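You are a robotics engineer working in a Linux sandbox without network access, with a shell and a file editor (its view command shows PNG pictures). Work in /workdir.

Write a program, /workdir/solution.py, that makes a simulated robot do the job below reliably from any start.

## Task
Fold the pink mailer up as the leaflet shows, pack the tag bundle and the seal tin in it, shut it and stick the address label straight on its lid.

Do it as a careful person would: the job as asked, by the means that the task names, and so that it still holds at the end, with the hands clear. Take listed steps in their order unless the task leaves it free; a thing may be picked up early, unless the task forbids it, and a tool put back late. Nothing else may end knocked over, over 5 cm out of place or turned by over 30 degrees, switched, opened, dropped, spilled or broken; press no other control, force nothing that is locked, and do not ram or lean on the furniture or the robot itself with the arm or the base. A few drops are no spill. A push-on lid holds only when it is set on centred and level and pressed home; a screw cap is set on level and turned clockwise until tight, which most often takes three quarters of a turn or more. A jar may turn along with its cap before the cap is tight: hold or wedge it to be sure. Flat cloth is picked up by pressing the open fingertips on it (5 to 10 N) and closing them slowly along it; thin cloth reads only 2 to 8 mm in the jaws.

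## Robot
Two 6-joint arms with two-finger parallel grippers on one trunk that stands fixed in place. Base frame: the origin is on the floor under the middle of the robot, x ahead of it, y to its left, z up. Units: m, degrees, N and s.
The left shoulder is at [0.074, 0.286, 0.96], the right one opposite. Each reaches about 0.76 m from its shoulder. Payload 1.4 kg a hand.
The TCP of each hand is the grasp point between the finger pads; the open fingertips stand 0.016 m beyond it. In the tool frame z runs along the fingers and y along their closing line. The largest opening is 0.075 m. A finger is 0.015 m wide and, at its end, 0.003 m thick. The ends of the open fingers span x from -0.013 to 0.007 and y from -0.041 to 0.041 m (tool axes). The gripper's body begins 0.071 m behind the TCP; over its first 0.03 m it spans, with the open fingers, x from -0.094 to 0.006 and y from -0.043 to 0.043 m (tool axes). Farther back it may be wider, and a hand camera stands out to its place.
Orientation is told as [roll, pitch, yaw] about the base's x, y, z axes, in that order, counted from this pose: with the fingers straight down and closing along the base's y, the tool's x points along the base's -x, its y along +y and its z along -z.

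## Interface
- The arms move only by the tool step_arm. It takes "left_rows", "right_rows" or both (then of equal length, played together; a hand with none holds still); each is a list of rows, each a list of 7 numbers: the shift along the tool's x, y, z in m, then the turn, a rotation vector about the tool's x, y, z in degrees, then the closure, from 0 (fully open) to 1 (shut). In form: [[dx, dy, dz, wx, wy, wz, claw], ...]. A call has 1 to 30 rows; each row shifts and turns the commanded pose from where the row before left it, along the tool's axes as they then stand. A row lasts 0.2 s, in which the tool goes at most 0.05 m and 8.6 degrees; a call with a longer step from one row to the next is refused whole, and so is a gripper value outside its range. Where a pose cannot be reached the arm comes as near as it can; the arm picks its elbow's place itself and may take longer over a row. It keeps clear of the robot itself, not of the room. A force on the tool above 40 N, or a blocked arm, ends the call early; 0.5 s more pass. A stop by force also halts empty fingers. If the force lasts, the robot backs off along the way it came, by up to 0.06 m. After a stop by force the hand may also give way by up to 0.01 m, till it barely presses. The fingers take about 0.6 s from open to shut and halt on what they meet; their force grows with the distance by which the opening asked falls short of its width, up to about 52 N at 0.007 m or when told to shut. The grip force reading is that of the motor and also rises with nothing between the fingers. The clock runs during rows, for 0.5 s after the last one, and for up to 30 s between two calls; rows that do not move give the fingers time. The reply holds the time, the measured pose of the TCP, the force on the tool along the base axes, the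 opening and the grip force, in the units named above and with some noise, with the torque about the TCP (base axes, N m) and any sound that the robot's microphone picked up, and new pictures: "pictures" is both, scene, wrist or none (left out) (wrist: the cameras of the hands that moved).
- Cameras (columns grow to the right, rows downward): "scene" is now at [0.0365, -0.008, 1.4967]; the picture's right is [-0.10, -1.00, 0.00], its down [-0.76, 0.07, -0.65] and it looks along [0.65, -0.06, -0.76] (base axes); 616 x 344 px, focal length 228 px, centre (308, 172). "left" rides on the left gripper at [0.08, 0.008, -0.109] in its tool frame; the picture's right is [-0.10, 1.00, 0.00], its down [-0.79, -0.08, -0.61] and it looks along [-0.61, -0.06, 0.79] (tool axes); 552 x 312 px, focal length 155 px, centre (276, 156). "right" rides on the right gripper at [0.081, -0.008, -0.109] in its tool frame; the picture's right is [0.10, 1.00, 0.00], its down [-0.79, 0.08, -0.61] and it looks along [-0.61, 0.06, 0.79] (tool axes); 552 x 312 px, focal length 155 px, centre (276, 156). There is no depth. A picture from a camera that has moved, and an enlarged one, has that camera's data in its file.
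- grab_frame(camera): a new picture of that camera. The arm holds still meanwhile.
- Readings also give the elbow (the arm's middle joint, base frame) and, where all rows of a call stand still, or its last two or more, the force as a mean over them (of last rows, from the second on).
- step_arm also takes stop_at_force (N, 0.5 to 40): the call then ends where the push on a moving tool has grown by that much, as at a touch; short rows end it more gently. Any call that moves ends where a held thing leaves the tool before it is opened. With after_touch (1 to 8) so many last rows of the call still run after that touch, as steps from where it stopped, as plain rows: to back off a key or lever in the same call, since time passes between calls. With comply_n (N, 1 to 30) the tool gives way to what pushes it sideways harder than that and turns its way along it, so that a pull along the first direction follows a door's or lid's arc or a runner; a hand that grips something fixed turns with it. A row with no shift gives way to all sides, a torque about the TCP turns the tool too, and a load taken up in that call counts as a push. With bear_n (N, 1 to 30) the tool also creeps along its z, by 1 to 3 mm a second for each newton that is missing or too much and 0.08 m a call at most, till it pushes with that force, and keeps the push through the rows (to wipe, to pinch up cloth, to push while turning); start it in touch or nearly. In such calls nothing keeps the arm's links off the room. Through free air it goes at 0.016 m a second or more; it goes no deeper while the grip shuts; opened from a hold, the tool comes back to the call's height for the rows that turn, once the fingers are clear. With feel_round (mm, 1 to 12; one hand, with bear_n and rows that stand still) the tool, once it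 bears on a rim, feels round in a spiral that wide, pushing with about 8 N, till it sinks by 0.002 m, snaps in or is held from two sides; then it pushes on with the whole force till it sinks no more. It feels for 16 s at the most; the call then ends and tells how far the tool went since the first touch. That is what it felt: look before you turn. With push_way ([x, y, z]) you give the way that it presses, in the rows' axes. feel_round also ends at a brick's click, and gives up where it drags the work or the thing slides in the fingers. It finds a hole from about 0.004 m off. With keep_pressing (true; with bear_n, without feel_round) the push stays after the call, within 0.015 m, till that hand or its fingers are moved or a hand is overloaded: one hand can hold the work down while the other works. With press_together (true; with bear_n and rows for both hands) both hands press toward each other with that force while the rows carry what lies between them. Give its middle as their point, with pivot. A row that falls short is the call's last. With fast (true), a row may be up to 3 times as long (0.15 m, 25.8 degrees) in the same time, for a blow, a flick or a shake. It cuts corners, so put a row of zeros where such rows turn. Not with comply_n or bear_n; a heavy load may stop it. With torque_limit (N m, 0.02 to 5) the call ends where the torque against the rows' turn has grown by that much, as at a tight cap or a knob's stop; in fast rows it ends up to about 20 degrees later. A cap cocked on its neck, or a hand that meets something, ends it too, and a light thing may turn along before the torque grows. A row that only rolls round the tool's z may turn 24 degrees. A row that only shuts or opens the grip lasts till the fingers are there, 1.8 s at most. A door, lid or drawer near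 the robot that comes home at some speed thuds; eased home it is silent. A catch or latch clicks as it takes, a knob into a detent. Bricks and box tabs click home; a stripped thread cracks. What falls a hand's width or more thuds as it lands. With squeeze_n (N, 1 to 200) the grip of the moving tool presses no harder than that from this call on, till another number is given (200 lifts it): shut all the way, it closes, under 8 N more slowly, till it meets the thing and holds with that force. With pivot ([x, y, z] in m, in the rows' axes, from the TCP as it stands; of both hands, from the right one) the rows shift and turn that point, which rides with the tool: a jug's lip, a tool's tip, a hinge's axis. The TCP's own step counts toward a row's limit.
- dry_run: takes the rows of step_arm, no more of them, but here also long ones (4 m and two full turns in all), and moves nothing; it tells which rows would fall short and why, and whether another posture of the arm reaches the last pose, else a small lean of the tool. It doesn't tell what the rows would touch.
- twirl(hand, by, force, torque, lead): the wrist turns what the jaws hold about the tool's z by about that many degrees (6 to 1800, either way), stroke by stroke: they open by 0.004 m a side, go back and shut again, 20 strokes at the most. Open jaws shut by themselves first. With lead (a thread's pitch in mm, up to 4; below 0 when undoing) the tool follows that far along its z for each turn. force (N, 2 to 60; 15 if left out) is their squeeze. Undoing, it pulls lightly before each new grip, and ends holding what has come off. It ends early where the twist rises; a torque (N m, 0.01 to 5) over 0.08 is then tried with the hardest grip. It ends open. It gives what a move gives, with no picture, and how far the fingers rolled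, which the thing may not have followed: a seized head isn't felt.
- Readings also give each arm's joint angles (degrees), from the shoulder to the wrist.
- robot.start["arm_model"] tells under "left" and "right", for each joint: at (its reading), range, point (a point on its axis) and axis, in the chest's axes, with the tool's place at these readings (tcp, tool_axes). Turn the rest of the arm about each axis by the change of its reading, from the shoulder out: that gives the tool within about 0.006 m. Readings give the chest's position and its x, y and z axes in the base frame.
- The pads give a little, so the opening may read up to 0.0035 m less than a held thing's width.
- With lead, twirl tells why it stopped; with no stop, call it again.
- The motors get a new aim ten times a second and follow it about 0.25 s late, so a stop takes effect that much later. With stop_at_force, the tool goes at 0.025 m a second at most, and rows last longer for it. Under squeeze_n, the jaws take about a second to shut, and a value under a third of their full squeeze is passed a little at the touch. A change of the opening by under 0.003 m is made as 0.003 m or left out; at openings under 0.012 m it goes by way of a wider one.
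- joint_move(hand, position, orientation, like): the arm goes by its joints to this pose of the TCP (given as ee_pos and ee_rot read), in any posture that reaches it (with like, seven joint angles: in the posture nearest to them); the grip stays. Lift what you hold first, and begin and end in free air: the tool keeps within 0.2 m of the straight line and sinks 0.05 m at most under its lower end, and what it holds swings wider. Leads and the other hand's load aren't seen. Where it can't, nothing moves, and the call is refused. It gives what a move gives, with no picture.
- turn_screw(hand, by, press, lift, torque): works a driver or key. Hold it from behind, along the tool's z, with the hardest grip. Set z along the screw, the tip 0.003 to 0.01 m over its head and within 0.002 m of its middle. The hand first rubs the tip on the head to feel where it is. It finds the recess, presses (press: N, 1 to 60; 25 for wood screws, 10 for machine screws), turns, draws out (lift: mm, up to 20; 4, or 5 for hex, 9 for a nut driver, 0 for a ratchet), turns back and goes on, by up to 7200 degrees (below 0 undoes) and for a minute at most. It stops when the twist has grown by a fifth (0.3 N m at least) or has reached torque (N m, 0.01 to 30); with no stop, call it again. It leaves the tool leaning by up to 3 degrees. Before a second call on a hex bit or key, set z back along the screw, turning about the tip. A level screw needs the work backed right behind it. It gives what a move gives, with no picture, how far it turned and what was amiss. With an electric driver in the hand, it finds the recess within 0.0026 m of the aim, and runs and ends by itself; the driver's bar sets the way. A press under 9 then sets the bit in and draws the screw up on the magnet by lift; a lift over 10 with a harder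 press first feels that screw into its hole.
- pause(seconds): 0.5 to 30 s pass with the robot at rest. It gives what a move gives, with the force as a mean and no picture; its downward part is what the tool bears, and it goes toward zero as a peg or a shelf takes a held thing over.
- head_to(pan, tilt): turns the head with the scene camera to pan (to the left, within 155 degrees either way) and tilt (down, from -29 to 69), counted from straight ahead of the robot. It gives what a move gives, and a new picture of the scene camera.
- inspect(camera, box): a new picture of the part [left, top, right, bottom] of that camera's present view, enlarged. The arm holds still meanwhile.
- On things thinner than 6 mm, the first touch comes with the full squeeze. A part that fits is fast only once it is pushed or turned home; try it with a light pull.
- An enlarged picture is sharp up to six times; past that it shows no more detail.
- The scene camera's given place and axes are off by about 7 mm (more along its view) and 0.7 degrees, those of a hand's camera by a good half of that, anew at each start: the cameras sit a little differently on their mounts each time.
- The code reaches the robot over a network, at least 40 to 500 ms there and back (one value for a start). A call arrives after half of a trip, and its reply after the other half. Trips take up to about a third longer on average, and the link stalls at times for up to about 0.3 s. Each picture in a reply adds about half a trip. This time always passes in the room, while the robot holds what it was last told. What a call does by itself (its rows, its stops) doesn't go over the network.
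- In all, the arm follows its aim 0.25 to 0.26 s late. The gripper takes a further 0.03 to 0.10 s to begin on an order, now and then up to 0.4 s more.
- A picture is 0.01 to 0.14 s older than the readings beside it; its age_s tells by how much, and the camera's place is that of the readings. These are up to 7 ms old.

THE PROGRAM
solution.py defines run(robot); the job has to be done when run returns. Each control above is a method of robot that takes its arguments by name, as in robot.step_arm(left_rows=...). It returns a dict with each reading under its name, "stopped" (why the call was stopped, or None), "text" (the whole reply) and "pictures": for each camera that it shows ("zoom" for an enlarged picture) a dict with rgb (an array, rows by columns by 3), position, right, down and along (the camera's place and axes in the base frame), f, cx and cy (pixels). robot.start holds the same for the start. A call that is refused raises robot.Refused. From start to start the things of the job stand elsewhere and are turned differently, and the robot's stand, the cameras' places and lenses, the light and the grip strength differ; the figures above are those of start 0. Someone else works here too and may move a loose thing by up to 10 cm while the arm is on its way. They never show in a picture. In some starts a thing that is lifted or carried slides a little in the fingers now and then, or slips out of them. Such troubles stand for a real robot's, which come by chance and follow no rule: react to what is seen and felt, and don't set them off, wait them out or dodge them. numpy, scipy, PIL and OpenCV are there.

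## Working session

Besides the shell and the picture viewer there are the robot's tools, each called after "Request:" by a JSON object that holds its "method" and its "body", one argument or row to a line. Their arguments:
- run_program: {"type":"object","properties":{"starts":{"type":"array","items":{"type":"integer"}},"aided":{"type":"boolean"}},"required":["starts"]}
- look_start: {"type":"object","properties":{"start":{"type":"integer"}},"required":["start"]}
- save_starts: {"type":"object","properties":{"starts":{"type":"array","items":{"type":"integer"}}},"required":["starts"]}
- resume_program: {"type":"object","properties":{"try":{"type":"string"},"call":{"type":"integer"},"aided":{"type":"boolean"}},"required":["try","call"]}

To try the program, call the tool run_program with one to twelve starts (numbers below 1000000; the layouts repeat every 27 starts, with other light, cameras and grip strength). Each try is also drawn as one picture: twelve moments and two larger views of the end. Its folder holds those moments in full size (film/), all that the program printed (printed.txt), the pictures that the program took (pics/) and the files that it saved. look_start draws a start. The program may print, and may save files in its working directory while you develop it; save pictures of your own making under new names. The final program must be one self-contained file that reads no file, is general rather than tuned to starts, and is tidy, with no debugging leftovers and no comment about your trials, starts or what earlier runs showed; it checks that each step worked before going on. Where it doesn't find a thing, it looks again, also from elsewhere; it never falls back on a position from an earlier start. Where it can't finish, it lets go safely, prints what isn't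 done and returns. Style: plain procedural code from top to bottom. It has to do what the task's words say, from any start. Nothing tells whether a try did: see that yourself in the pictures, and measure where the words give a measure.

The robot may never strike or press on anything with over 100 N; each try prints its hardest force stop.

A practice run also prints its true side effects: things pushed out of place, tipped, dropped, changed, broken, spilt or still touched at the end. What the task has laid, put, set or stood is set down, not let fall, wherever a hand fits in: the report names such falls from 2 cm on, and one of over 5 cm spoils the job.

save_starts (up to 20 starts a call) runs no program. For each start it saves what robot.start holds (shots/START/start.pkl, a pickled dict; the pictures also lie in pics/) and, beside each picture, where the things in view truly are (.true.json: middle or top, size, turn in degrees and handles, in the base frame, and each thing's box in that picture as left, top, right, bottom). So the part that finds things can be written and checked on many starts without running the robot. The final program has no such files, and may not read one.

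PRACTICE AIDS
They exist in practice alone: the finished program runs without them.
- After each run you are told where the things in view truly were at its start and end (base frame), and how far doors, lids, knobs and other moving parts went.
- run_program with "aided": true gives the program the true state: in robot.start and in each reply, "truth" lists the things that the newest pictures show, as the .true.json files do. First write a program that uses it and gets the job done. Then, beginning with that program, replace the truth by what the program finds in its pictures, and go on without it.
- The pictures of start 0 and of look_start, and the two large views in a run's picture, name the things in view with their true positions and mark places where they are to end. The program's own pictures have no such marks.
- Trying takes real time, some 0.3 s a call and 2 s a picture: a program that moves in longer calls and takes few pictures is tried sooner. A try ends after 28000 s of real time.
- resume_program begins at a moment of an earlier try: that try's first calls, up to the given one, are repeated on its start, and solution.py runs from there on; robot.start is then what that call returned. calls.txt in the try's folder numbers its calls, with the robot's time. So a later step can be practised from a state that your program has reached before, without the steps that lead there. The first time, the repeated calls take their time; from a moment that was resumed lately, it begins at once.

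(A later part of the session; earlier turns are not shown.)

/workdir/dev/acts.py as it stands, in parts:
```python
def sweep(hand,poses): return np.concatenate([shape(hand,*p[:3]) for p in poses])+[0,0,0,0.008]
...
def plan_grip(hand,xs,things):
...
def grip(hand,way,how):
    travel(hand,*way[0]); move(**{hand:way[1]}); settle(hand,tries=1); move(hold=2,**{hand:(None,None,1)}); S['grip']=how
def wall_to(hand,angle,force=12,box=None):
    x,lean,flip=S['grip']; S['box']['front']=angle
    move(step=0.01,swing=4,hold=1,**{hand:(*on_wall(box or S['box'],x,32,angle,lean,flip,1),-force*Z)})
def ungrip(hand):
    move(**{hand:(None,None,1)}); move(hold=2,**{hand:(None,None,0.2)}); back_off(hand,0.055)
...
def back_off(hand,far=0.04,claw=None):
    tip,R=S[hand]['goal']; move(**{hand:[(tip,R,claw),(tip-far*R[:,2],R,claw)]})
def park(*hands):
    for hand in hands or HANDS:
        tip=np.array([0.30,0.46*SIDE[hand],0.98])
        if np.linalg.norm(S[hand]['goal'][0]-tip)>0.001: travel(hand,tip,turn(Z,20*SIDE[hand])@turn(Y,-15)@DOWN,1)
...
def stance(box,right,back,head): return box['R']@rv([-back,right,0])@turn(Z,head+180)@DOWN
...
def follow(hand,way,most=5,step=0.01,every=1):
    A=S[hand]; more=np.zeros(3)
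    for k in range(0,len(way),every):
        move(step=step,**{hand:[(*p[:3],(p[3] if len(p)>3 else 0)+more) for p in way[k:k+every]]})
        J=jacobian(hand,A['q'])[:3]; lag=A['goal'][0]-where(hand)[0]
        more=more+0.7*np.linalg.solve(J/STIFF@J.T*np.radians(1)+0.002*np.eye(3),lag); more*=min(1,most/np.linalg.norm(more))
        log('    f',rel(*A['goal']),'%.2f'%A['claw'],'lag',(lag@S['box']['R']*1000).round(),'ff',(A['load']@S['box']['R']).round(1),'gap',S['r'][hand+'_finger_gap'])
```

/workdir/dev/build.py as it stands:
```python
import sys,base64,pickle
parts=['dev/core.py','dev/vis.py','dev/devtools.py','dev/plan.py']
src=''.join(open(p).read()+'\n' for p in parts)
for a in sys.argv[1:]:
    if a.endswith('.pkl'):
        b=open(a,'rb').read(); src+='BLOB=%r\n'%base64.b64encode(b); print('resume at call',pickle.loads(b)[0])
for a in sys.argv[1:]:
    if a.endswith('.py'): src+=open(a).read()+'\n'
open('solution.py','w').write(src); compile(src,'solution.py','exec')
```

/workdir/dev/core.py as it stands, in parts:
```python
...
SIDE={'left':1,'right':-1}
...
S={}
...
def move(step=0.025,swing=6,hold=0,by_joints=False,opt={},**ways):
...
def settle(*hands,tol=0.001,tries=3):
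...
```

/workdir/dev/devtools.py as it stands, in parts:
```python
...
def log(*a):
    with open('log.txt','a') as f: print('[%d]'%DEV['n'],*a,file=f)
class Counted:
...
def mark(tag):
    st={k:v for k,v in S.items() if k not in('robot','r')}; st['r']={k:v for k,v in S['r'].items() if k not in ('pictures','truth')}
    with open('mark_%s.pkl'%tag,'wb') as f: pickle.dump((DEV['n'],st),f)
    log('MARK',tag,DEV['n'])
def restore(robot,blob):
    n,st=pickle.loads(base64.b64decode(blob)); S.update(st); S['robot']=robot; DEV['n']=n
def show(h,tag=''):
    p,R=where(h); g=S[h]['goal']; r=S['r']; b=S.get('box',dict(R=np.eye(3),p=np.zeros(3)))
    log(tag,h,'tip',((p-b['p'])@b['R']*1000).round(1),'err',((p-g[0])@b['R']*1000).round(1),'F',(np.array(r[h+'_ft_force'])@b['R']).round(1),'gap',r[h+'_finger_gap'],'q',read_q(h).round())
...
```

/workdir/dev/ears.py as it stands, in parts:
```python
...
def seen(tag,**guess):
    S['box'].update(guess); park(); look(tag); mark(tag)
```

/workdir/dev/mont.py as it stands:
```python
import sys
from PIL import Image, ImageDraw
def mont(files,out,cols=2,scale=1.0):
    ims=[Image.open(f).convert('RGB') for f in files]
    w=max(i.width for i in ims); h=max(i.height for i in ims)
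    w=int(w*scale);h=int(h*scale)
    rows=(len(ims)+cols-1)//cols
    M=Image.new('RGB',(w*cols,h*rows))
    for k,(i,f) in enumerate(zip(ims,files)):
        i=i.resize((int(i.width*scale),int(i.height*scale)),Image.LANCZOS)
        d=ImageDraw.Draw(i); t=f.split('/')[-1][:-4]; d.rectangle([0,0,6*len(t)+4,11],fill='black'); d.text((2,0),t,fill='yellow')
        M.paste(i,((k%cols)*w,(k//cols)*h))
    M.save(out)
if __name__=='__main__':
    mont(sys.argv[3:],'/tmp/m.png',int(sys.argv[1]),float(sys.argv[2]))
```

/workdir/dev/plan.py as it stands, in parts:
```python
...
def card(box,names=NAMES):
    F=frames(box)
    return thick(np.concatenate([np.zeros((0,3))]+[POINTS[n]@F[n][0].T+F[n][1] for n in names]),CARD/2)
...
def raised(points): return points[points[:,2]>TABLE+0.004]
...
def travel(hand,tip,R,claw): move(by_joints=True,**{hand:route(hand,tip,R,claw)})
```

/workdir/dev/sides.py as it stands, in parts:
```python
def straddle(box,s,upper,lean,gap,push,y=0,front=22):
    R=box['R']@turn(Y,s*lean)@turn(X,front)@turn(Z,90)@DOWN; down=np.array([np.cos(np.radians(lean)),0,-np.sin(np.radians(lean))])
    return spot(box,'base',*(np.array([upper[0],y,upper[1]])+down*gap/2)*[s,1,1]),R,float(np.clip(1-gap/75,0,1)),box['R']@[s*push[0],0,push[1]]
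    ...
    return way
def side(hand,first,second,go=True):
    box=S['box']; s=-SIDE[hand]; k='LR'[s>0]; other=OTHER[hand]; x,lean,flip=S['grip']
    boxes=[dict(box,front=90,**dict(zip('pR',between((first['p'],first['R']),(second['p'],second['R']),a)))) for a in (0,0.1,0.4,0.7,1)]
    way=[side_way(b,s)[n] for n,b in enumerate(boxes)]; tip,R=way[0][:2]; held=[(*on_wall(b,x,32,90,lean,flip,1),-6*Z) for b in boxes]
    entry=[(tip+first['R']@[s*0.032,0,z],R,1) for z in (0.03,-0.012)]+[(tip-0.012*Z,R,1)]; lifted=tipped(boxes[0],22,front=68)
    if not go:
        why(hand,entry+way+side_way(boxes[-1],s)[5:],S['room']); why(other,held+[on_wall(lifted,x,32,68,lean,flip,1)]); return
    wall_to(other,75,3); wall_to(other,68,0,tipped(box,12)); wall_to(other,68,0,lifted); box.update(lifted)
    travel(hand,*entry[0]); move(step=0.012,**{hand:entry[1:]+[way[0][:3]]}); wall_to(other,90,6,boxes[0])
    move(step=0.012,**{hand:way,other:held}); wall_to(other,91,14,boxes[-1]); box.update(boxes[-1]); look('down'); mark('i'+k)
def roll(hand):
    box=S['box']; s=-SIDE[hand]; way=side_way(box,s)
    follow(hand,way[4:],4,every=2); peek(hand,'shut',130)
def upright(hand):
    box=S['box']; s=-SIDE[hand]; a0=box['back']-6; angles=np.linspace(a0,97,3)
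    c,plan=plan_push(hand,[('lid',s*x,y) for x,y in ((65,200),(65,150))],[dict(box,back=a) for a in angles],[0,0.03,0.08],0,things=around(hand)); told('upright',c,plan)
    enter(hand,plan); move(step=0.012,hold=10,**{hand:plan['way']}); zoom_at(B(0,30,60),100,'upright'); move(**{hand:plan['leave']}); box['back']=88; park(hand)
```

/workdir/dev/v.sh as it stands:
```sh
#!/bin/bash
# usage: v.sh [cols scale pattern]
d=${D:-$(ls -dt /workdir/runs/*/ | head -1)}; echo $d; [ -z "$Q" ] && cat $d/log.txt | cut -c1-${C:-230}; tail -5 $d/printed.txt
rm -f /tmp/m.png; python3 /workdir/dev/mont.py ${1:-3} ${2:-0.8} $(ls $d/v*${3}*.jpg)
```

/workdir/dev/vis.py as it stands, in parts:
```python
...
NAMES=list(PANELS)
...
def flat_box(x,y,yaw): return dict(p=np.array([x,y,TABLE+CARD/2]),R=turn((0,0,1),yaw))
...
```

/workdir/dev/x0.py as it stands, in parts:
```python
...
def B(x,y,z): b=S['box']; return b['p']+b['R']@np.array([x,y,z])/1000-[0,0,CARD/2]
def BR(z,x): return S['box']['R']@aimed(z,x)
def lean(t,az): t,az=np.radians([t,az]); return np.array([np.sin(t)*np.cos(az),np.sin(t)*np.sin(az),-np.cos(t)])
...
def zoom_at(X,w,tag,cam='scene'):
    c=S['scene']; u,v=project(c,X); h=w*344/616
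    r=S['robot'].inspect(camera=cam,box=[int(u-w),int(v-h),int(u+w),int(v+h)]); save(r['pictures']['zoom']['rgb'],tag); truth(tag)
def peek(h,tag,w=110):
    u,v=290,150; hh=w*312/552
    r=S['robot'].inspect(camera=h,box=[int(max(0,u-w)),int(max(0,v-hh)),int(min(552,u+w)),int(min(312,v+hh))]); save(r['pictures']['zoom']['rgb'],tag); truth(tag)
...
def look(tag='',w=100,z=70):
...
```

View /tmp/m.png

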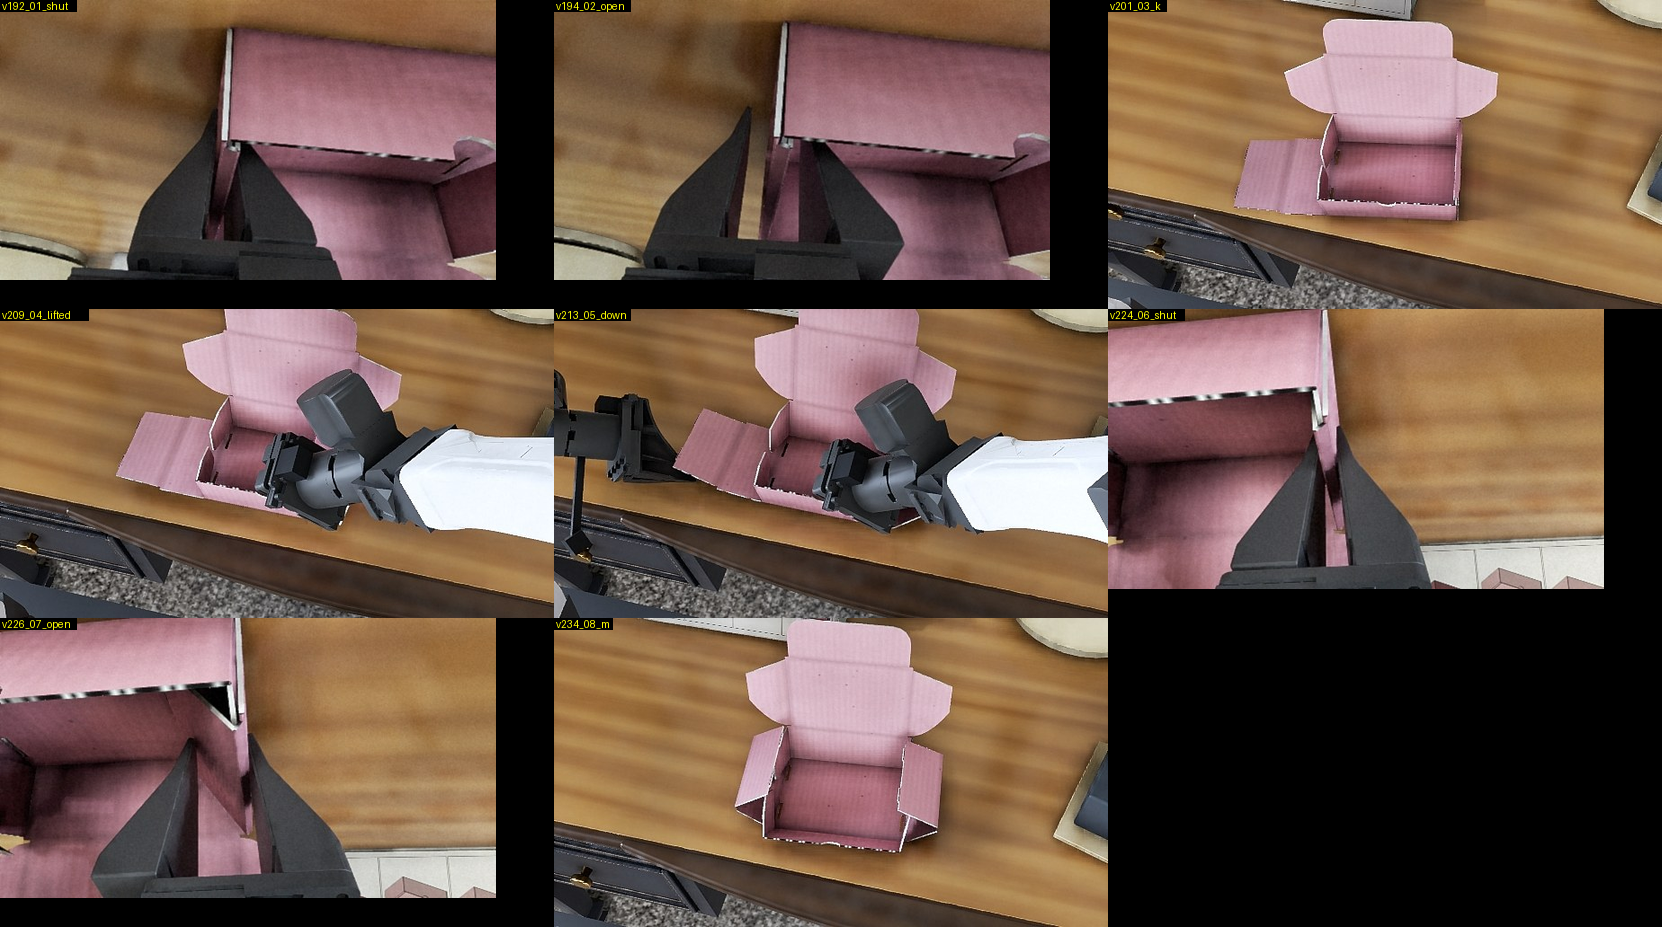

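```bash
cd /workdir; cat > dev/e37.py <<'E'
def run(robot):
    robot=Counted(robot); restore(robot,BLOB); box=S['box']
    for k in range(3):
        robot.pause(seconds=20); zoom_at(B(60,0,20),30,'w%d'%k)
    zoom_at(B(-78,0,0),22,'slots'); zoom_at(B(-200,0,0),25,'tabs')
    R=BR(lean(15,0),[0,1,0]); 
    travel('left',B(-205,-10,35),stance(box,0,-15,0),0); settle('left'); peek('left','tabs',100)
    travel('left',B(-10,0,110),stance(box,-10,0,0),0); move(left=(B(-25,0,35),None,0)); settle('left'); peek('left','slots',130); peek('left','slots',270)
E
python3 dev/build.py dev/x0.py dev/acts.py dev/ears.py dev/sides.py dev/e37.py runs/051_start0/mark_k.pkl
```

```text
resume at call 201
```

Request:
{"method": "resume_program", "body": {
  "try": "051_start0",
  "call": 201,
  "aided": true
}}

```text
start 0: the program ran to its end; ended at 565 s after 20 calls; force stops 0; side effects: swap box flap is still touched; picture: runs/053_start0/film.png
truly, at the start (base frame, m): pink mailer middle [0.428, 0.124, 0.751], turned -103.0 degrees; tag bundle middle [0.436, -0.348, 0.768], turned -18.0 degrees; pink mailer inside top [0.432, 0.123, 0.752], turned -103.0 degrees; seal tin middle [0.412, -0.421, 0.767], turned -18.0 degrees; address label middle [0.464, -0.262, 0.834], turned -18.0 degrees; pink mailer right front ear middle [0.322, 0.038, 0.751], turned to -0.0 degrees (shut 90.0, open 0.0); pink mailer front wall middle [0.345, 0.143, 0.751], turned to 0.0 degrees (shut 90.0, open 0.0); pink mailer right outer wall middle [0.401, 0.012, 0.751], turned to -0.0 degrees (shut 90.0, open 0.0); pink mailer right wall top middle [0.394, -0.019, 0.751], turned to 0.0 degrees (shut 90.0, open 0.0); pink mailer right inner wall middle [0.387, -0.049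, 0.751], turned to 0.0 degrees (shut 90.0, open 0.0); pink mailer right back ear middle [0.484, -0.001, 0.751], turned to 0.0 degrees (shut 90.0, open 0.0); pink mailer left front ear middle [0.371, 0.248, 0.751], turned to -0.0 degrees (shut 90.0, open 0.0); pink mailer back wall middle [0.511, 0.104, 0.751], turned to -0.0 degrees (shut 90.0, open 0.0); pink mailer left outer wall middle [0.454, 0.236, 0.751], turned to -0.0 degrees (shut 90.0, open 0.0); pink mailer left wall top middle [0.461, 0.266, 0.751], turned to 0.0 degrees (shut 90.0, open 0.0); label feeder middle [0.476, -0.223, 0.796], turned -18.0 degrees
truly, at the end (base frame, m): pink mailer middle [0.393, 0.177, 0.751], turned -81.0 degrees; tag bundle middle [0.436, -0.348, 0.768], turned -18.0 degrees; pink mailer inside top [0.397, 0.178, 0.752], turned -81.0 degrees; seal tin middle [0.412, -0.421, 0.767], turned -18.0 degrees; address label middle [0.464, -0.262, 0.834], turned -18.0 degrees; pink mailer back wall middle [0.453, 0.187, 0.78], turned to 80.0 degrees (shut 90.0, open 0.0); pink mailer left back ear middle [0.416, 0.27, 0.782], turned to 79.4 degrees (shut 90.0, open 0.0); pink mailer front wall middle [0.32, 0.166, 0.774], turned to 52.2 degrees (shut 90.0, open 0.0); pink mailer left front ear middle [0.327, 0.254, 0.788], turned to 84.5 degrees (shut 90.0, open 0.0); pink mailer lid middle [0.468, 0.189, 0.862], turned to -0.2 degrees (shut 90.0, open 0.0); pink mailer left outer wall middle [0.375, 0.291, 0.751], turned to 0.1 degrees (shut 90.0, open 0.0); pink mailer right back ear middle [0.443, 0.096, 0.782], turned to 79.5 degrees (shut 90.0, open 0.0); pink mailer left lid wing middle [0.449, 0.286, 0.865], turned to 12.2 degrees (shut 90.0, open 0.0); pink mailer right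 inner wall middle [0.408, 0.081, 0.816], turned to 56.5 degrees (shut 90.0, open 0.0); pink mailer right front ear middle [0.353, 0.083, 0.788], turned to 81.5 degrees (shut 90.0, open 0.0); pink mailer right outer wall middle [0.409, 0.074, 0.774], turned to 51.1 degrees (shut 90.0, open 0.0)
truly, parts that move: pink mailer right front ear turns from 90 (shut) to 0 (open) degrees: -0 at the start, -0 to 89.8 on the way, 81.5 at the end; pink mailer front wall turns from 90 (shut) to 0 (open) degrees: 0 at the start, 0 to 82.7 on the way, 52.2 at the end; pink mailer right outer wall turns from 90 (shut) to 0 (open) degrees: -0 at the start, -0 to 51.1 on the way, 51.1 at the end; pink mailer right wall top turns from 90 (shut) to 0 (open) degrees: 0 at the start, 0 to 73.2 on the way, 73 at the end; pink mailer right inner wall turns from 90 (shut) to 0 (open) degrees: 0 at the start, 0 to 105.3 on the way, 56.5 at the end; pink mailer right back ear turns from 90 (shut) to 0 (open) degrees: 0 at the start, 0 to 89.5 on the way, 79.5 at the end; pink mailer left front ear turns from 90 (shut) to 0 (open) degrees: -0 at the start, -0 to 84.5 on the way, 84.5 at the end; pink mailer back wall turns from 90 (shut) to 0 (open) degrees: -0 at the start, -0 to 83.8 on the way, 80 at the end
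```

```bash
cd /workdir; C=170 dev/v.sh 3 1.0
```

```text
/workdir/runs/053_start0/
[203]    T w0 394 176 751 -80 t0 | front 83 lid 1 tuck -1 fearL 84 bearL 79 wingL 14
[205]    T w1 394 176 751 -80 t0 | front 83 lid 1 tuck -1 fearL 84 bearL 79 wingL 14
[207]    T w2 394 176 751 -80 t0 | front 83 lid 1 tuck -1 fearL 84 bearL 79 wingL 14
[208]    T slots 394 176 751 -80 t0 | front 83 lid 1 tuck -1 fearL 84 bearL 79 wingL 14
[209]    T tabs 394 176 751 -80 t0 | front 83 lid 1 tuck -1 fearL 84 bearL 79 wingL 14
[214]    T tabs 394 176 751 -80 t0 | front 83 back 84 lid 1 tuck -1 fearL 84 bearL 79 wingL 14 innerR 105
[220]    T slots 393 177 751 -81 t0 | front 52 back 80 fearL 84 bearL 79 wingL 12 fearR 82 bearR 80 innerR 56
[221]    T slots 393 177 751 -81 t0 | front 52 back 80 fearL 84 bearL 79 wingL 12 fearR 82 bearR 80 outerR 51 innerR 56
```

View /tmp/m.png

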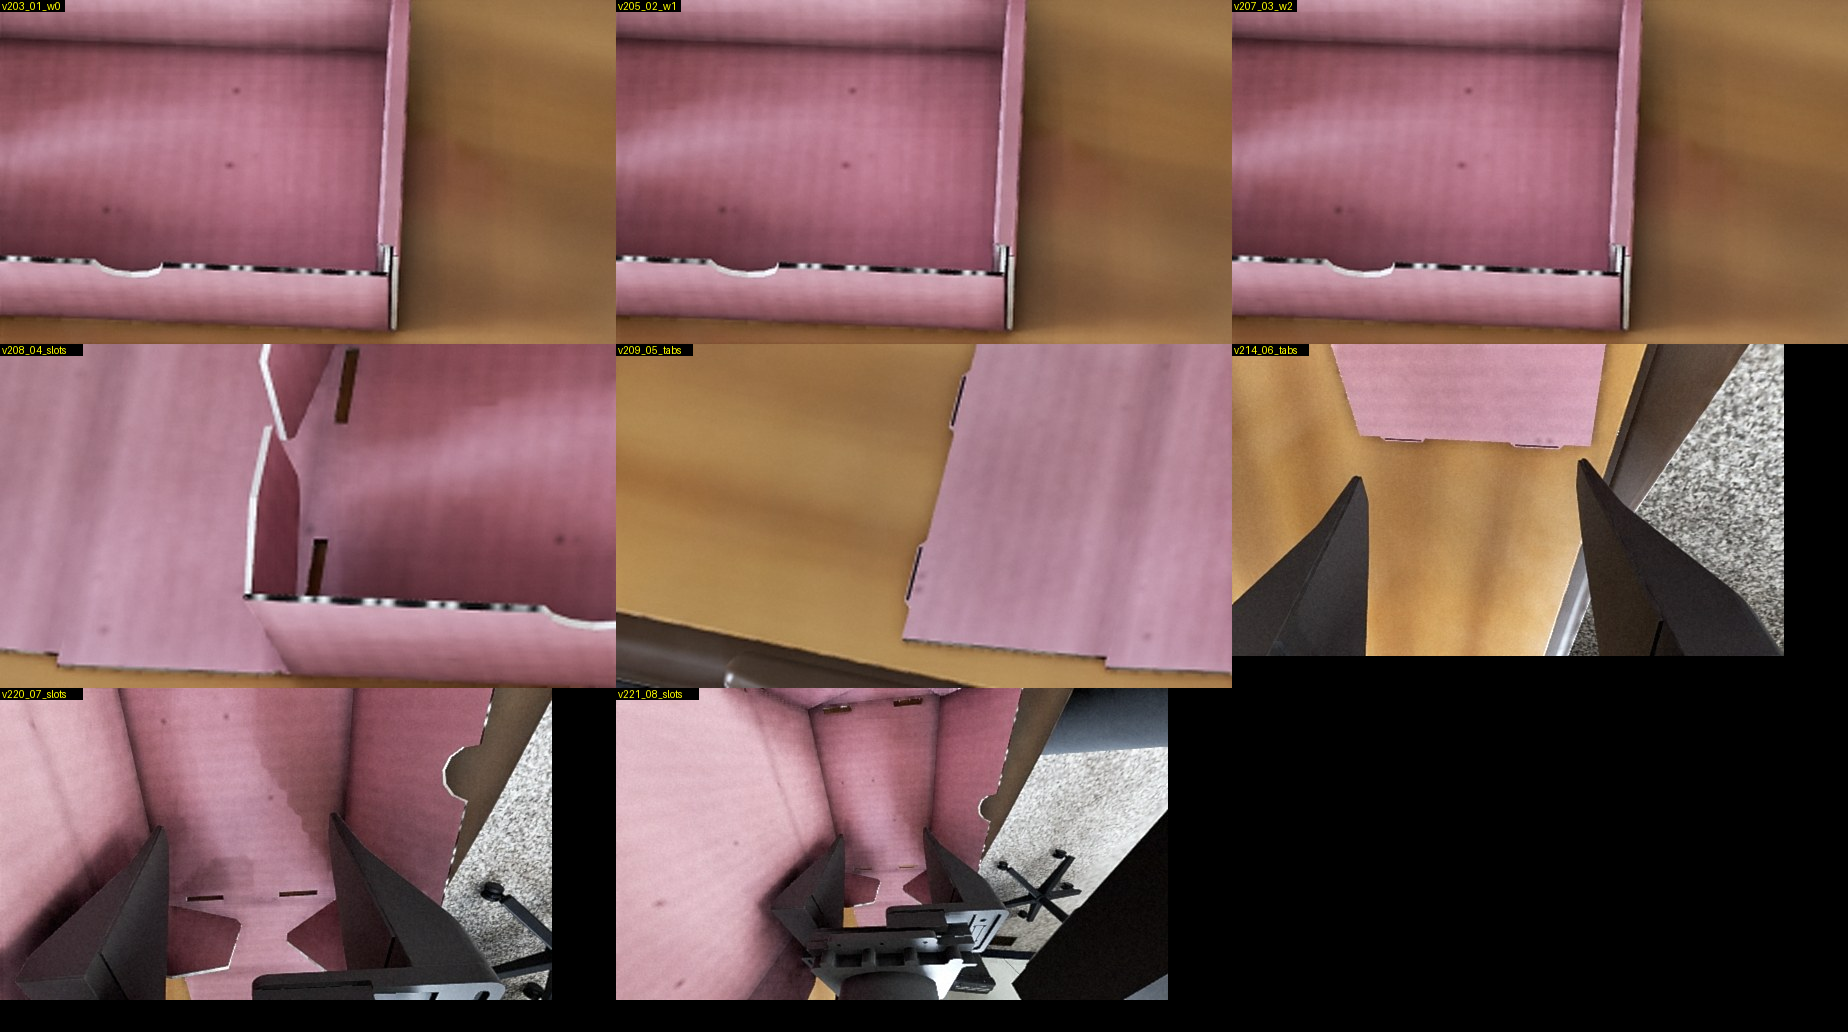

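```bash
cd /workdir; cat > dev/e38.py <<'E'
def side_way(box,s,r=20):
    way=[]
    for a,far,gap in ((14,38,0),(26,38,0),(40,38,0),(52,36,0),(64,30,30),(77,24,45),(90,r,45)):
        c,n=np.array([np.cos(np.radians(a)),np.sin(np.radians(a))]),np.array([-np.sin(np.radians(a)),np.cos(np.radians(a))])
        way.append(straddle(box,s,[85.8,0]+c*(63+far)-n*3,55,gap,n*1.9,np.interp(a,[14,52],[-30,-5])))
    for roll in (25,50,75,100):
        a=np.radians(90+roll); c,n=np.array([np.cos(a),np.sin(a)]),np.array([-np.sin(a),np.cos(a)])
        push=n*6; push[0]=min(push[0],-2)
        way.append(straddle(box,s,[85.8,58.7]+c*(r+4)-n,55,45,push,-5))
    for lean,far,push in ((53,r,(-2,-14)),(35,34,(0,-6)),(20,44,(0,-4)),(8,49,(0,-3)),(-2,50,(0,-3))):
        c=np.array([-np.sin(np.radians(lean)),-np.cos(np.radians(lean))]); upper=[80.4,59]+c*far
        way.append(straddle(box,s,upper,lean,max(7,(87-upper[0])/-c[1])+8*(lean>50),push,-5))
    return way
def run(robot):
    robot=Counted(robot); restore(robot,BLOB); box=S['box']; way=side_way(box,1)
    follow('right',way[3:7],3,every=2); peek('right','up',130)
    for k in (7,9):
        follow('right',way[k:k+2],3,every=2); peek('right','r%d'%k,130)
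    follow('right',way[11:12],3); robot.pause(seconds=3); peek('right','crease',130); show('right'); mark('j')
    for k in (12,13,14,15):
        move(step=0.008,hold=1,right=way[k]); peek('right','r%d'%k,130); show('right')
    mark('l'); move(hold=4,right=(None,None,0.95,-3*Z)); peek('right','pinch',130); show('right')
    move(hold=3,right=(None,None,0.65)); peek('right','open',130); back_off('right',0.07); park('right'); ungrip('left'); seen('k'); peek('right','end',200)
E
python3 dev/build.py dev/x0.py dev/acts.py dev/ears.py dev/sides.py dev/e38.py runs/049_start0/mark_k.pkl
```

```text
resume at call 183
```

Request:
{"method": "resume_program", "body": {
  "try": "049_start0",
  "call": 183,
  "aided": true
}}

```text
start 0: the program ran to its end; ended at 498 s after 33 calls; force stops 0; side effects: none; picture: runs/054_start0/film.png
truly, at the start (base frame, m): pink mailer middle [0.428, 0.124, 0.751], turned -103.0 degrees; tag bundle middle [0.436, -0.348, 0.768], turned -18.0 degrees; pink mailer inside top [0.432, 0.123, 0.752], turned -103.0 degrees; seal tin middle [0.412, -0.421, 0.767], turned -18.0 degrees; address label middle [0.464, -0.262, 0.834], turned -18.0 degrees; pink mailer right front ear middle [0.322, 0.038, 0.751], turned to -0.0 degrees (shut 90.0, open 0.0); pink mailer front wall middle [0.345, 0.143, 0.751], turned to 0.0 degrees (shut 90.0, open 0.0); pink mailer right outer wall middle [0.401, 0.012, 0.751], turned to -0.0 degrees (shut 90.0, open 0.0); pink mailer right wall top middle [0.394, -0.019, 0.751], turned to 0.0 degrees (shut 90.0, open 0.0); pink mailer right inner wall middle [0.387, -0.049, 0.751], turned to 0.0 degrees (shut 90.0, open 0.0); pink mailer right back ear middle [0.484, -0.001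, 0.751], turned to 0.0 degrees (shut 90.0, open 0.0); pink mailer left front ear middle [0.371, 0.248, 0.751], turned to -0.0 degrees (shut 90.0, open 0.0); pink mailer back wall middle [0.511, 0.104, 0.751], turned to -0.0 degrees (shut 90.0, open 0.0); pink mailer left outer wall middle [0.454, 0.236, 0.751], turned to -0.0 degrees (shut 90.0, open 0.0); pink mailer left wall top middle [0.461, 0.266, 0.751], turned to 0.0 degrees (shut 90.0, open 0.0); label feeder middle [0.476, -0.223, 0.796], turned -18.0 degrees
truly, at the end (base frame, m): pink mailer middle [0.389, 0.175, 0.751], turned -80.0 degrees; tag bundle middle [0.436, -0.348, 0.768], turned -18.0 degrees; pink mailer inside top [0.393, 0.175, 0.752], turned -80.0 degrees; seal tin middle [0.412, -0.421, 0.767], turned -18.0 degrees; address label middle [0.464, -0.262, 0.834], turned -18.0 degrees; pink mailer left lid wing middle [0.427, 0.281, 0.866], turned to 14.0 degrees (shut 90.0, open 0.0); pink mailer left inner wall middle [0.358, 0.349, 0.752], turned to -0.0 degrees (shut 90.0, open 0.0); pink mailer left wall top middle [0.364, 0.319, 0.752], turned to 0.0 degrees (shut 90.0, open 0.0); pink mailer left front ear middle [0.343, 0.254, 0.779], turned to 84.6 degrees (shut 90.0, open 0.0); pink mailer left outer wall middle [0.369, 0.288, 0.751], turned to 0.5 degrees (shut 90.0, open 0.0); pink mailer left back ear middle [0.407, 0.267, 0.78], turned to 79.4 degrees (shut 90.0, open 0.0); pink mailer tuck flap middle [0.452, 0.186, 0.944], turned to -1.3 degrees (shut 90.0, open 0.0); swap goods board middle [0.45, -0.305, 0.754], turned -18.0 degrees; pink mailer lid middle [0.449, 0.185, 0.864], turned to 1.1 degrees (shut 90.0, open 0.0); pink mailer front wall middle [0.333, 0.165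, 0.78], turned to 89.0 degrees (shut 90.0, open 0.0); label feeder middle [0.476, -0.223, 0.796], turned -18.0 degrees
truly, parts that move: pink mailer right front ear turns from 90 (shut) to 0 (open) degrees: -0 at the start, -0 to 90.1 on the way, 89.5 at the end; pink mailer front wall turns from 90 (shut) to 0 (open) degrees: 0 at the start, 0 to 89.1 on the way, 89 at the end; pink mailer right outer wall turns from 90 (shut) to 0 (open) degrees: -0 at the start, -0 to 90.4 on the way, 89.6 at the end; pink mailer right wall top turns from 90 (shut) to 0 (open) degrees: 0 at the start, 0 to 100.7 on the way, 87.4 at the end; pink mailer right inner wall turns from 90 (shut) to 0 (open) degrees: 0 at the start, 0 to 93.1 on the way, 92.9 at the end; pink mailer right back ear turns from 90 (shut) to 0 (open) degrees: 0 at the start, 0 to 90.4 on the way, 89.5 at the end; pink mailer left front ear turns from 90 (shut) to 0 (open) degrees: -0 at the start, -0 to 84.6 on the way, 84.6 at the end; pink mailer back wall turns from 90 (shut) to 0 (open) degrees: -0 at the start, -0 to 87 on the way, 87 at the end
```

```bash
cd /workdir; C=170 dev/v.sh 4 0.7
```

```text
/workdir/runs/054_start0/
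[184]     f (137,-4,69 l8,-4 x-3,-9) 0.60 lag [ 9. -5. -5.] ff [-1.7 -0.   0.8] gap 0.03
[185]     f (101,-4,64 l8,-4 x-3,-9) 0.40 lag [4. 0. 4.] ff [-0.4 -0.7  0.1] gap 0.0451
[186]    T up 387 175 751 -80 t0 | front 89 back 82 lid 1 fearL 85 bearL 79 fearR 90 bearR 90 outerR 90 topR 4 innerR 3 wingR 2
[187]     f (80,-4,56 l8,-4 x-3,-9) 0.40 lag [ 3.  3. 11.] ff [-3.9  0.  -4.6] gap 0.0451
[188]    T r7 387 175 751 -80 t0 | front 89 back 82 lid 1 fearL 85 bearL 79 fearR 90 bearR 90 outerR 90 topR 64 innerR 13 wingR 2
[189]     f (74,-5,37 l8,-4 x-3,-9) 0.40 lag [ 2.  2. 12.] ff [-2.   0.  -5.9] gap 0.0455
[190]    T r9 387 175 751 -80 t0 | front 89 back 84 lid 1 fearL 85 bearL 79 fearR 90 bearR 90 outerR 90 topR 86 innerR 40 wingR 2
[191]     f (78,-5,28 l7,-4 x-3,-9) 0.39 lag [5. 1. 5.] ff [ -2.   0. -14.] gap 0.0455
[193]    T crease 387 175 751 -80 t0 | front 89 back 85 lid 1 fearL 85 bearL 79 fearR 90 bearR 90 outerR 90 topR 96 innerR 32 wingR 2
[193]  right tip [73.1 -5.9 23.5] err [-5.  -0.9 -5.3] F [ 1.6 -1.5  6. ] gap 0.0455 q [ 36.  48.  19. -24.  33.  49.]
[193] MARK j 193
[194]   STOP stopped in row 4 (right hand): the held thing left the tool; the commanded pose is now the measured one []
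[196]    T r12 388 175 751 -80 t0 | front 89 back 86 lid 1 fearL 85 bearL 79 fearR 90 bearR 89 outerR 89 topR 101 innerR 47 wingR 2
[196]  right tip [76.1 -4.2 18. ] err [ 2.2  0.8 -4. ] F [ 0.2 -2.3  4.7] gap 0.0307 q [41. 45.  8.  1. 17. 41.]
[197]   STOP stopped in row 4 (right hand): the held thing left the tool; the commanded pose is now the measured one []
[199]    T r13 388 175 751 -80 t0 | front 89 back 86 lid 1 fearL 85 bearL 79 fearR 90 bearR 89 outerR 89 topR 101 innerR 62 wingR 2
[199]  right tip [76.9 -4.9  5.9] err [ 0.7  0.1 -7.8] F [ 1.2 -1.9  3.1] gap 0.0229 q [45. 49. -3. 18.  4. 37.]
[201]    T r14 388 175 751 -80 t0 | front 89 back 86 lid 1 fearL 85 bearL 79 fearR 90 bearR 89 outerR 89 topR 84 innerR 86 wingR 2
[201]  right tip [79.7 -4.2  8.2] err [-0.6  0.8 -1.3] F [ 3.3 -2.3  3.4] gap 0.0141 q [ 48.  53. -15.  31.  -5.  36.]
[202]   STOP stopped in row 3 (right hand): the held thing left the tool; the commanded pose is now the measured one []
[203]   SOUND ['heard: click, click']
[204]    T r15 389 175 751 -80 t0 | front 89 back 86 lid 1 fearL 85 bearL 79 fearR 90 bearR 90 outerR 90 topR 87 innerR 93 wingR 2
[204]  right tip [83.9 -4.8  5.5] err [-1.7  0.2 -3.7] F [ 3.1 -2.5  2.8] gap 0.0059 q [ 51.  59. -27.  44. -13.  36.]
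[204] MARK l 204
[206]    T pinch 389 175 751 -80 t0 | front 89 back 86 lid 1 fearL 85 bearL 79 fearR 90 bearR 90 outerR 90 topR 87 innerR 93 wingR 2
[206]  right tip [84.  -4.7  5.6] err [-1.6  0.3 -3.6] F [ 3.4 -4.4  2.2] gap 0.0059 q [ 51.  59. -27.  44. -13.  36.]
[208]    T open 389 175 751 -80 t0 | front 89 back 87 lid 1 fearL 85 bearL 79 fearR 90 bearR 90 outerR 90 topR 87 innerR 93 wingR 2
[215]    T k 389 175 751 -80 t0 | front 89 back 87 lid 1 tuck -1 fearL 85 bearL 79 wingL 14
[215] MARK k 215
[216]    T end 389 175 751 -80 t0 | front 89 back 87 lid 1 tuck -1 fearL 85 bearL 79 wingL 14
```

View /tmp/m.png

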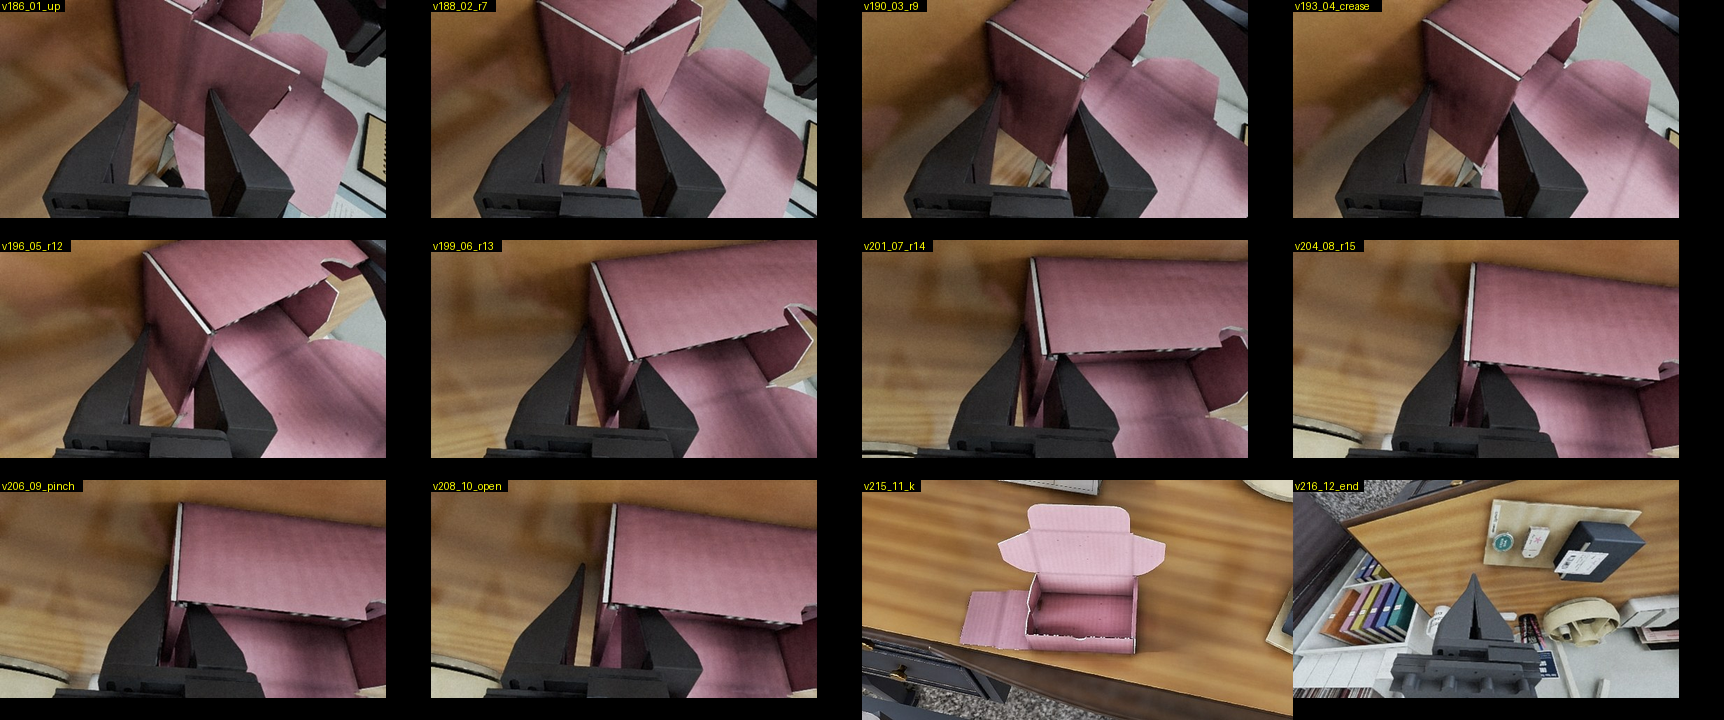

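```bash
cd /workdir; python3 - <<'E'
s=open('dev/sides.py').read(); e=open('dev/e38.py').read()
a=s.index('def side_way'); b=s.index('def side(hand')
s=s[:a]+e[:e.index('def run')]+s[b:]
a=s.index('def roll(hand'); b=s.index('def upright')
s=s[:a]+'''def roll(hand,first=0):
    box=S['box']; s=-SIDE[hand]; way=side_way(box,s); k='LR'[s>0]
    follow(hand,way[first:11],3,every=2); move(step=0.008,hold=12,**{hand:way[11]}); peek(hand,'crease',130)
    move(step=0.008,hold=3,**{hand:way[12:]}); peek(hand,'shut',130); show(hand)
    move(hold=3,**{hand:(None,None,0.65)}); back_off(hand,0.07); box.update({n+k:90 for n in ('outer','top','inner','fear','bear')})
'''+s[b:]
open('dev/sides.py','w').write(s)
E
cat > dev/e39.py <<'E'
def run(robot):
    robot=Counted(robot); restore(robot,BLOB); box=S['box']; box.update(outerR=90,topR=88,innerR=92,fearR=90,bearR=90)
    station=dict(box,**flat_box(0.385,0.15,-90)); way=side_way(station,-1)
    c,o=plan_grip('right',(25,40),np.r_[sweep('left',side_way(box,-1)),raised(card(box,[n for n in NAMES if n not in ('front','fearL')])),S['room']]); log('grip',c,o[1]); grip('right',*o); a=box['front']
    wall_to('right',a,0,dict(box,p=box['p']+0.02*Z)); lifted=dict(station,p=station['p']+0.04*Z); wall_to('right',a,0,lifted); box.update(lifted); zoom_at(B(0,0,30),100,'lifted')
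    tip,R=way[0][:2]; entry=[(tip+station['R']@[-0.032,0,z],R,1) for z in (0.03,-0.012)]+[(tip-0.012*Z,R,1)]
    travel('left',*entry[0]); move(step=0.012,left=entry[1:]+[way[0][:3]]); wall_to('right',89,14,station); box.update(station); look('down'); mark('l')
    roll('left'); park('left'); ungrip('right'); seen('m')
E
python3 dev/build.py dev/x0.py dev/acts.py dev/ears.py dev/sides.py dev/e39.py runs/054_start0/mark_k.pkl
```

```text
resume at call 215
```

Request:
{"method": "resume_program", "body": {
  "try": "054_start0",
  "call": 215,
  "aided": true
}}

```text
start 0: the program ran to its end; ended at 553 s after 30 calls; force stops 0; side effects: none; picture: runs/055_start0/film.png
truly, at the start (base frame, m): pink mailer middle [0.428, 0.124, 0.751], turned -103.0 degrees; tag bundle middle [0.436, -0.348, 0.768], turned -18.0 degrees; pink mailer inside top [0.432, 0.123, 0.752], turned -103.0 degrees; seal tin middle [0.412, -0.421, 0.767], turned -18.0 degrees; address label middle [0.464, -0.262, 0.834], turned -18.0 degrees; pink mailer right front ear middle [0.322, 0.038, 0.751], turned to -0.0 degrees (shut 90.0, open 0.0); pink mailer front wall middle [0.345, 0.143, 0.751], turned to 0.0 degrees (shut 90.0, open 0.0); pink mailer right outer wall middle [0.401, 0.012, 0.751], turned to -0.0 degrees (shut 90.0, open 0.0); pink mailer right wall top middle [0.394, -0.019, 0.751], turned to 0.0 degrees (shut 90.0, open 0.0); pink mailer right inner wall middle [0.387, -0.049, 0.751], turned to 0.0 degrees (shut 90.0, open 0.0); pink mailer right back ear middle [0.484, -0.001, 0.751], turned to 0.0 degrees (shut 90.0, open 0.0); pink mailer left front ear middle [0.371, 0.248, 0.751], turned to -0.0 degrees (shut 90.0, open 0.0);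 pink mailer back wall middle [0.511, 0.104, 0.751], turned to -0.0 degrees (shut 90.0, open 0.0); pink mailer left outer wall middle [0.454, 0.236, 0.751], turned to -0.0 degrees (shut 90.0, open 0.0); pink mailer left wall top middle [0.461, 0.266, 0.751], turned to 0.0 degrees (shut 90.0, open 0.0); label feeder middle [0.476, -0.223, 0.796], turned -18.0 degrees
truly, at the end (base frame, m): pink mailer middle [0.383, 0.148, 0.751], turned -91.0 degrees; tag bundle middle [0.436, -0.348, 0.768], turned -18.0 degrees; pink mailer inside top [0.387, 0.148, 0.752], turned -91.0 degrees; seal tin middle [0.412, -0.421, 0.767], turned -18.0 degrees; address label middle [0.464, -0.262, 0.834], turned -18.0 degrees; pink mailer left wall top middle [0.384, 0.254, 0.807], turned to 69.7 degrees (shut 90.0, open 0.0); pink mailer left lid wing middle [0.426, 0.225, 0.867], turned to 89.7 degrees (shut 90.0, open 0.0); pink mailer left inner wall middle [0.384, 0.224, 0.812], turned to 33.4 degrees (shut 90.0, open 0.0); pink mailer left outer wall middle [0.384, 0.245, 0.778], turned to 68.2 degrees (shut 90.0, open 0.0); pink mailer left front ear middle [0.353, 0.233, 0.779], turned to 88.3 degrees (shut 90.0, open 0.0); pink mailer left back ear middle [0.417, 0.232, 0.78], turned to 87.2 degrees (shut 90.0, open 0.0); swap goods board middle [0.45, -0.305, 0.754], turned -18.0 degrees; pink mailer tuck flap middle [0.454, 0.148, 0.944], turned to -1.2 degrees (shut 90.0, open 0.0); pink mailer lid middle [0.447, 0.148, 0.864], turned to -1.4 degrees (shut 90.0, open 0.0); label feeder middle [0.476, -0.223, 0.796], turned -18.0 degrees; pink mailer front wall middle [0.327, 0.149, 0.78], turned to 89.6 degrees (shut 90.0, open 0.0)
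truly, parts that move: pink mailer right front ear turns from 90 (shut) to 0 (open) degrees: -0 at the start, -0 to 90.1 on the way, 89.5 at the end; pink mailer front wall turns from 90 (shut) to 0 (open) degrees: 0 at the start, 0 to 90.3 on the way, 89.6 at the end; pink mailer right outer wall turns from 90 (shut) to 0 (open) degrees: -0 at the start, -0 to 90.4 on the way, 89.6 at the end; pink mailer right wall top turns from 90 (shut) to 0 (open) degrees: 0 at the start, 0 to 100.7 on the way, 87.3 at the end; pink mailer right inner wall turns from 90 (shut) to 0 (open) degrees: 0 at the start, 0 to 93.1 on the way, 92.8 at the end; pink mailer right back ear turns from 90 (shut) to 0 (open) degrees: 0 at the start, 0 to 90.4 on the way, 89.5 at the end; pink mailer left front ear turns from 90 (shut) to 0 (open) degrees: -0 at the start, -0 to 91.7 on the way, 88.3 at the end; pink mailer back wall turns from 90 (shut) to 0 (open) degrees: -0 at the start, -0 to 87.1 on the way, 86.9 at the end
```

```bash
cd /workdir; C=170 dev/v.sh 3 0.7
```

```text
/workdir/runs/055_start0/
[215] grip 1.960148582555492 (25, np.int64(45), 180)
[223]    T lifted 384 149 790 -90 t0 | front 89 back 87 lid 1 fearL 84 bearL 79 fearR 90 bearR 90 outerR 90 topR 87 innerR 93 wingR 1
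[227]    T down 381 145 752 -91 t1 | front 90 back 87 fearL 84 bearL 79 outerL 10 topL 8 innerL 7 fearR 90 bearR 90 outerR 90 topR 87 innerR 93
[227] MARK l 227
[228]     f (-177,-22,41 l-8,-4 x3,-9) 1.00 lag [-3.  0. -0.] ff [0.8 0.  1.7] gap 0.0
[229]     f (-149,-5,76 l-8,-4 x3,-9) 1.00 lag [-1.  0.  1.] ff [ 1.  -0.1  1.3] gap 0.0
[230]     f (-121,-5,65 l-8,-4 x3,-9) 0.40 lag [ 8. -4.  3.] ff [ 1.1 -0.2  0.7] gap 0.0448
[231]     f (-89,-5,62 l-8,-4 x3,-9) 0.40 lag [ 3. -2.  5.] ff [ 5.8 -0.4 -2.1] gap 0.0448
[232]     f (-75,-4,47 l-8,-4 x3,-9) 0.40 lag [ 1.  4. 11.] ff [ 2.6 -0.5 -4.8] gap 0.0451
[233]     f (-74,-4,37 l-8,-4 x3,-9) 0.40 lag [2. 4. 8.] ff [ 2.3 -0.4 -3.3] gap 0.0451
[235]    T crease 382 144 751 -91 t0 | front 90 fearL 90 bearL 90 outerL 90 topL 103 innerL 27 wingL 78 fearR 90 bearR 90 outerR 90 topR 87 innerR 93
[237]    T shut 383 144 751 -91 t0 | front 90 back 87 fearL 90 bearL 90 outerL 90 topL 103 innerL 59 fearR 90 bearR 90 outerR 90 topR 87 innerR 93
[237]  left tip [-77.2  -7.   17.9] err [ 8.5 -2.   8.8] F [-4.2 -8.4 20. ] gap 0.0181 q [-14.  18.  44.   7.   4. -16.]
[245]    T m 383 148 751 -91 t0 | front 90 back 87 lid -1 tuck -1 fearL 88 bearL 87 outerL 68 topL 70 innerL 33 wingL 90
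[245] MARK m 245
```

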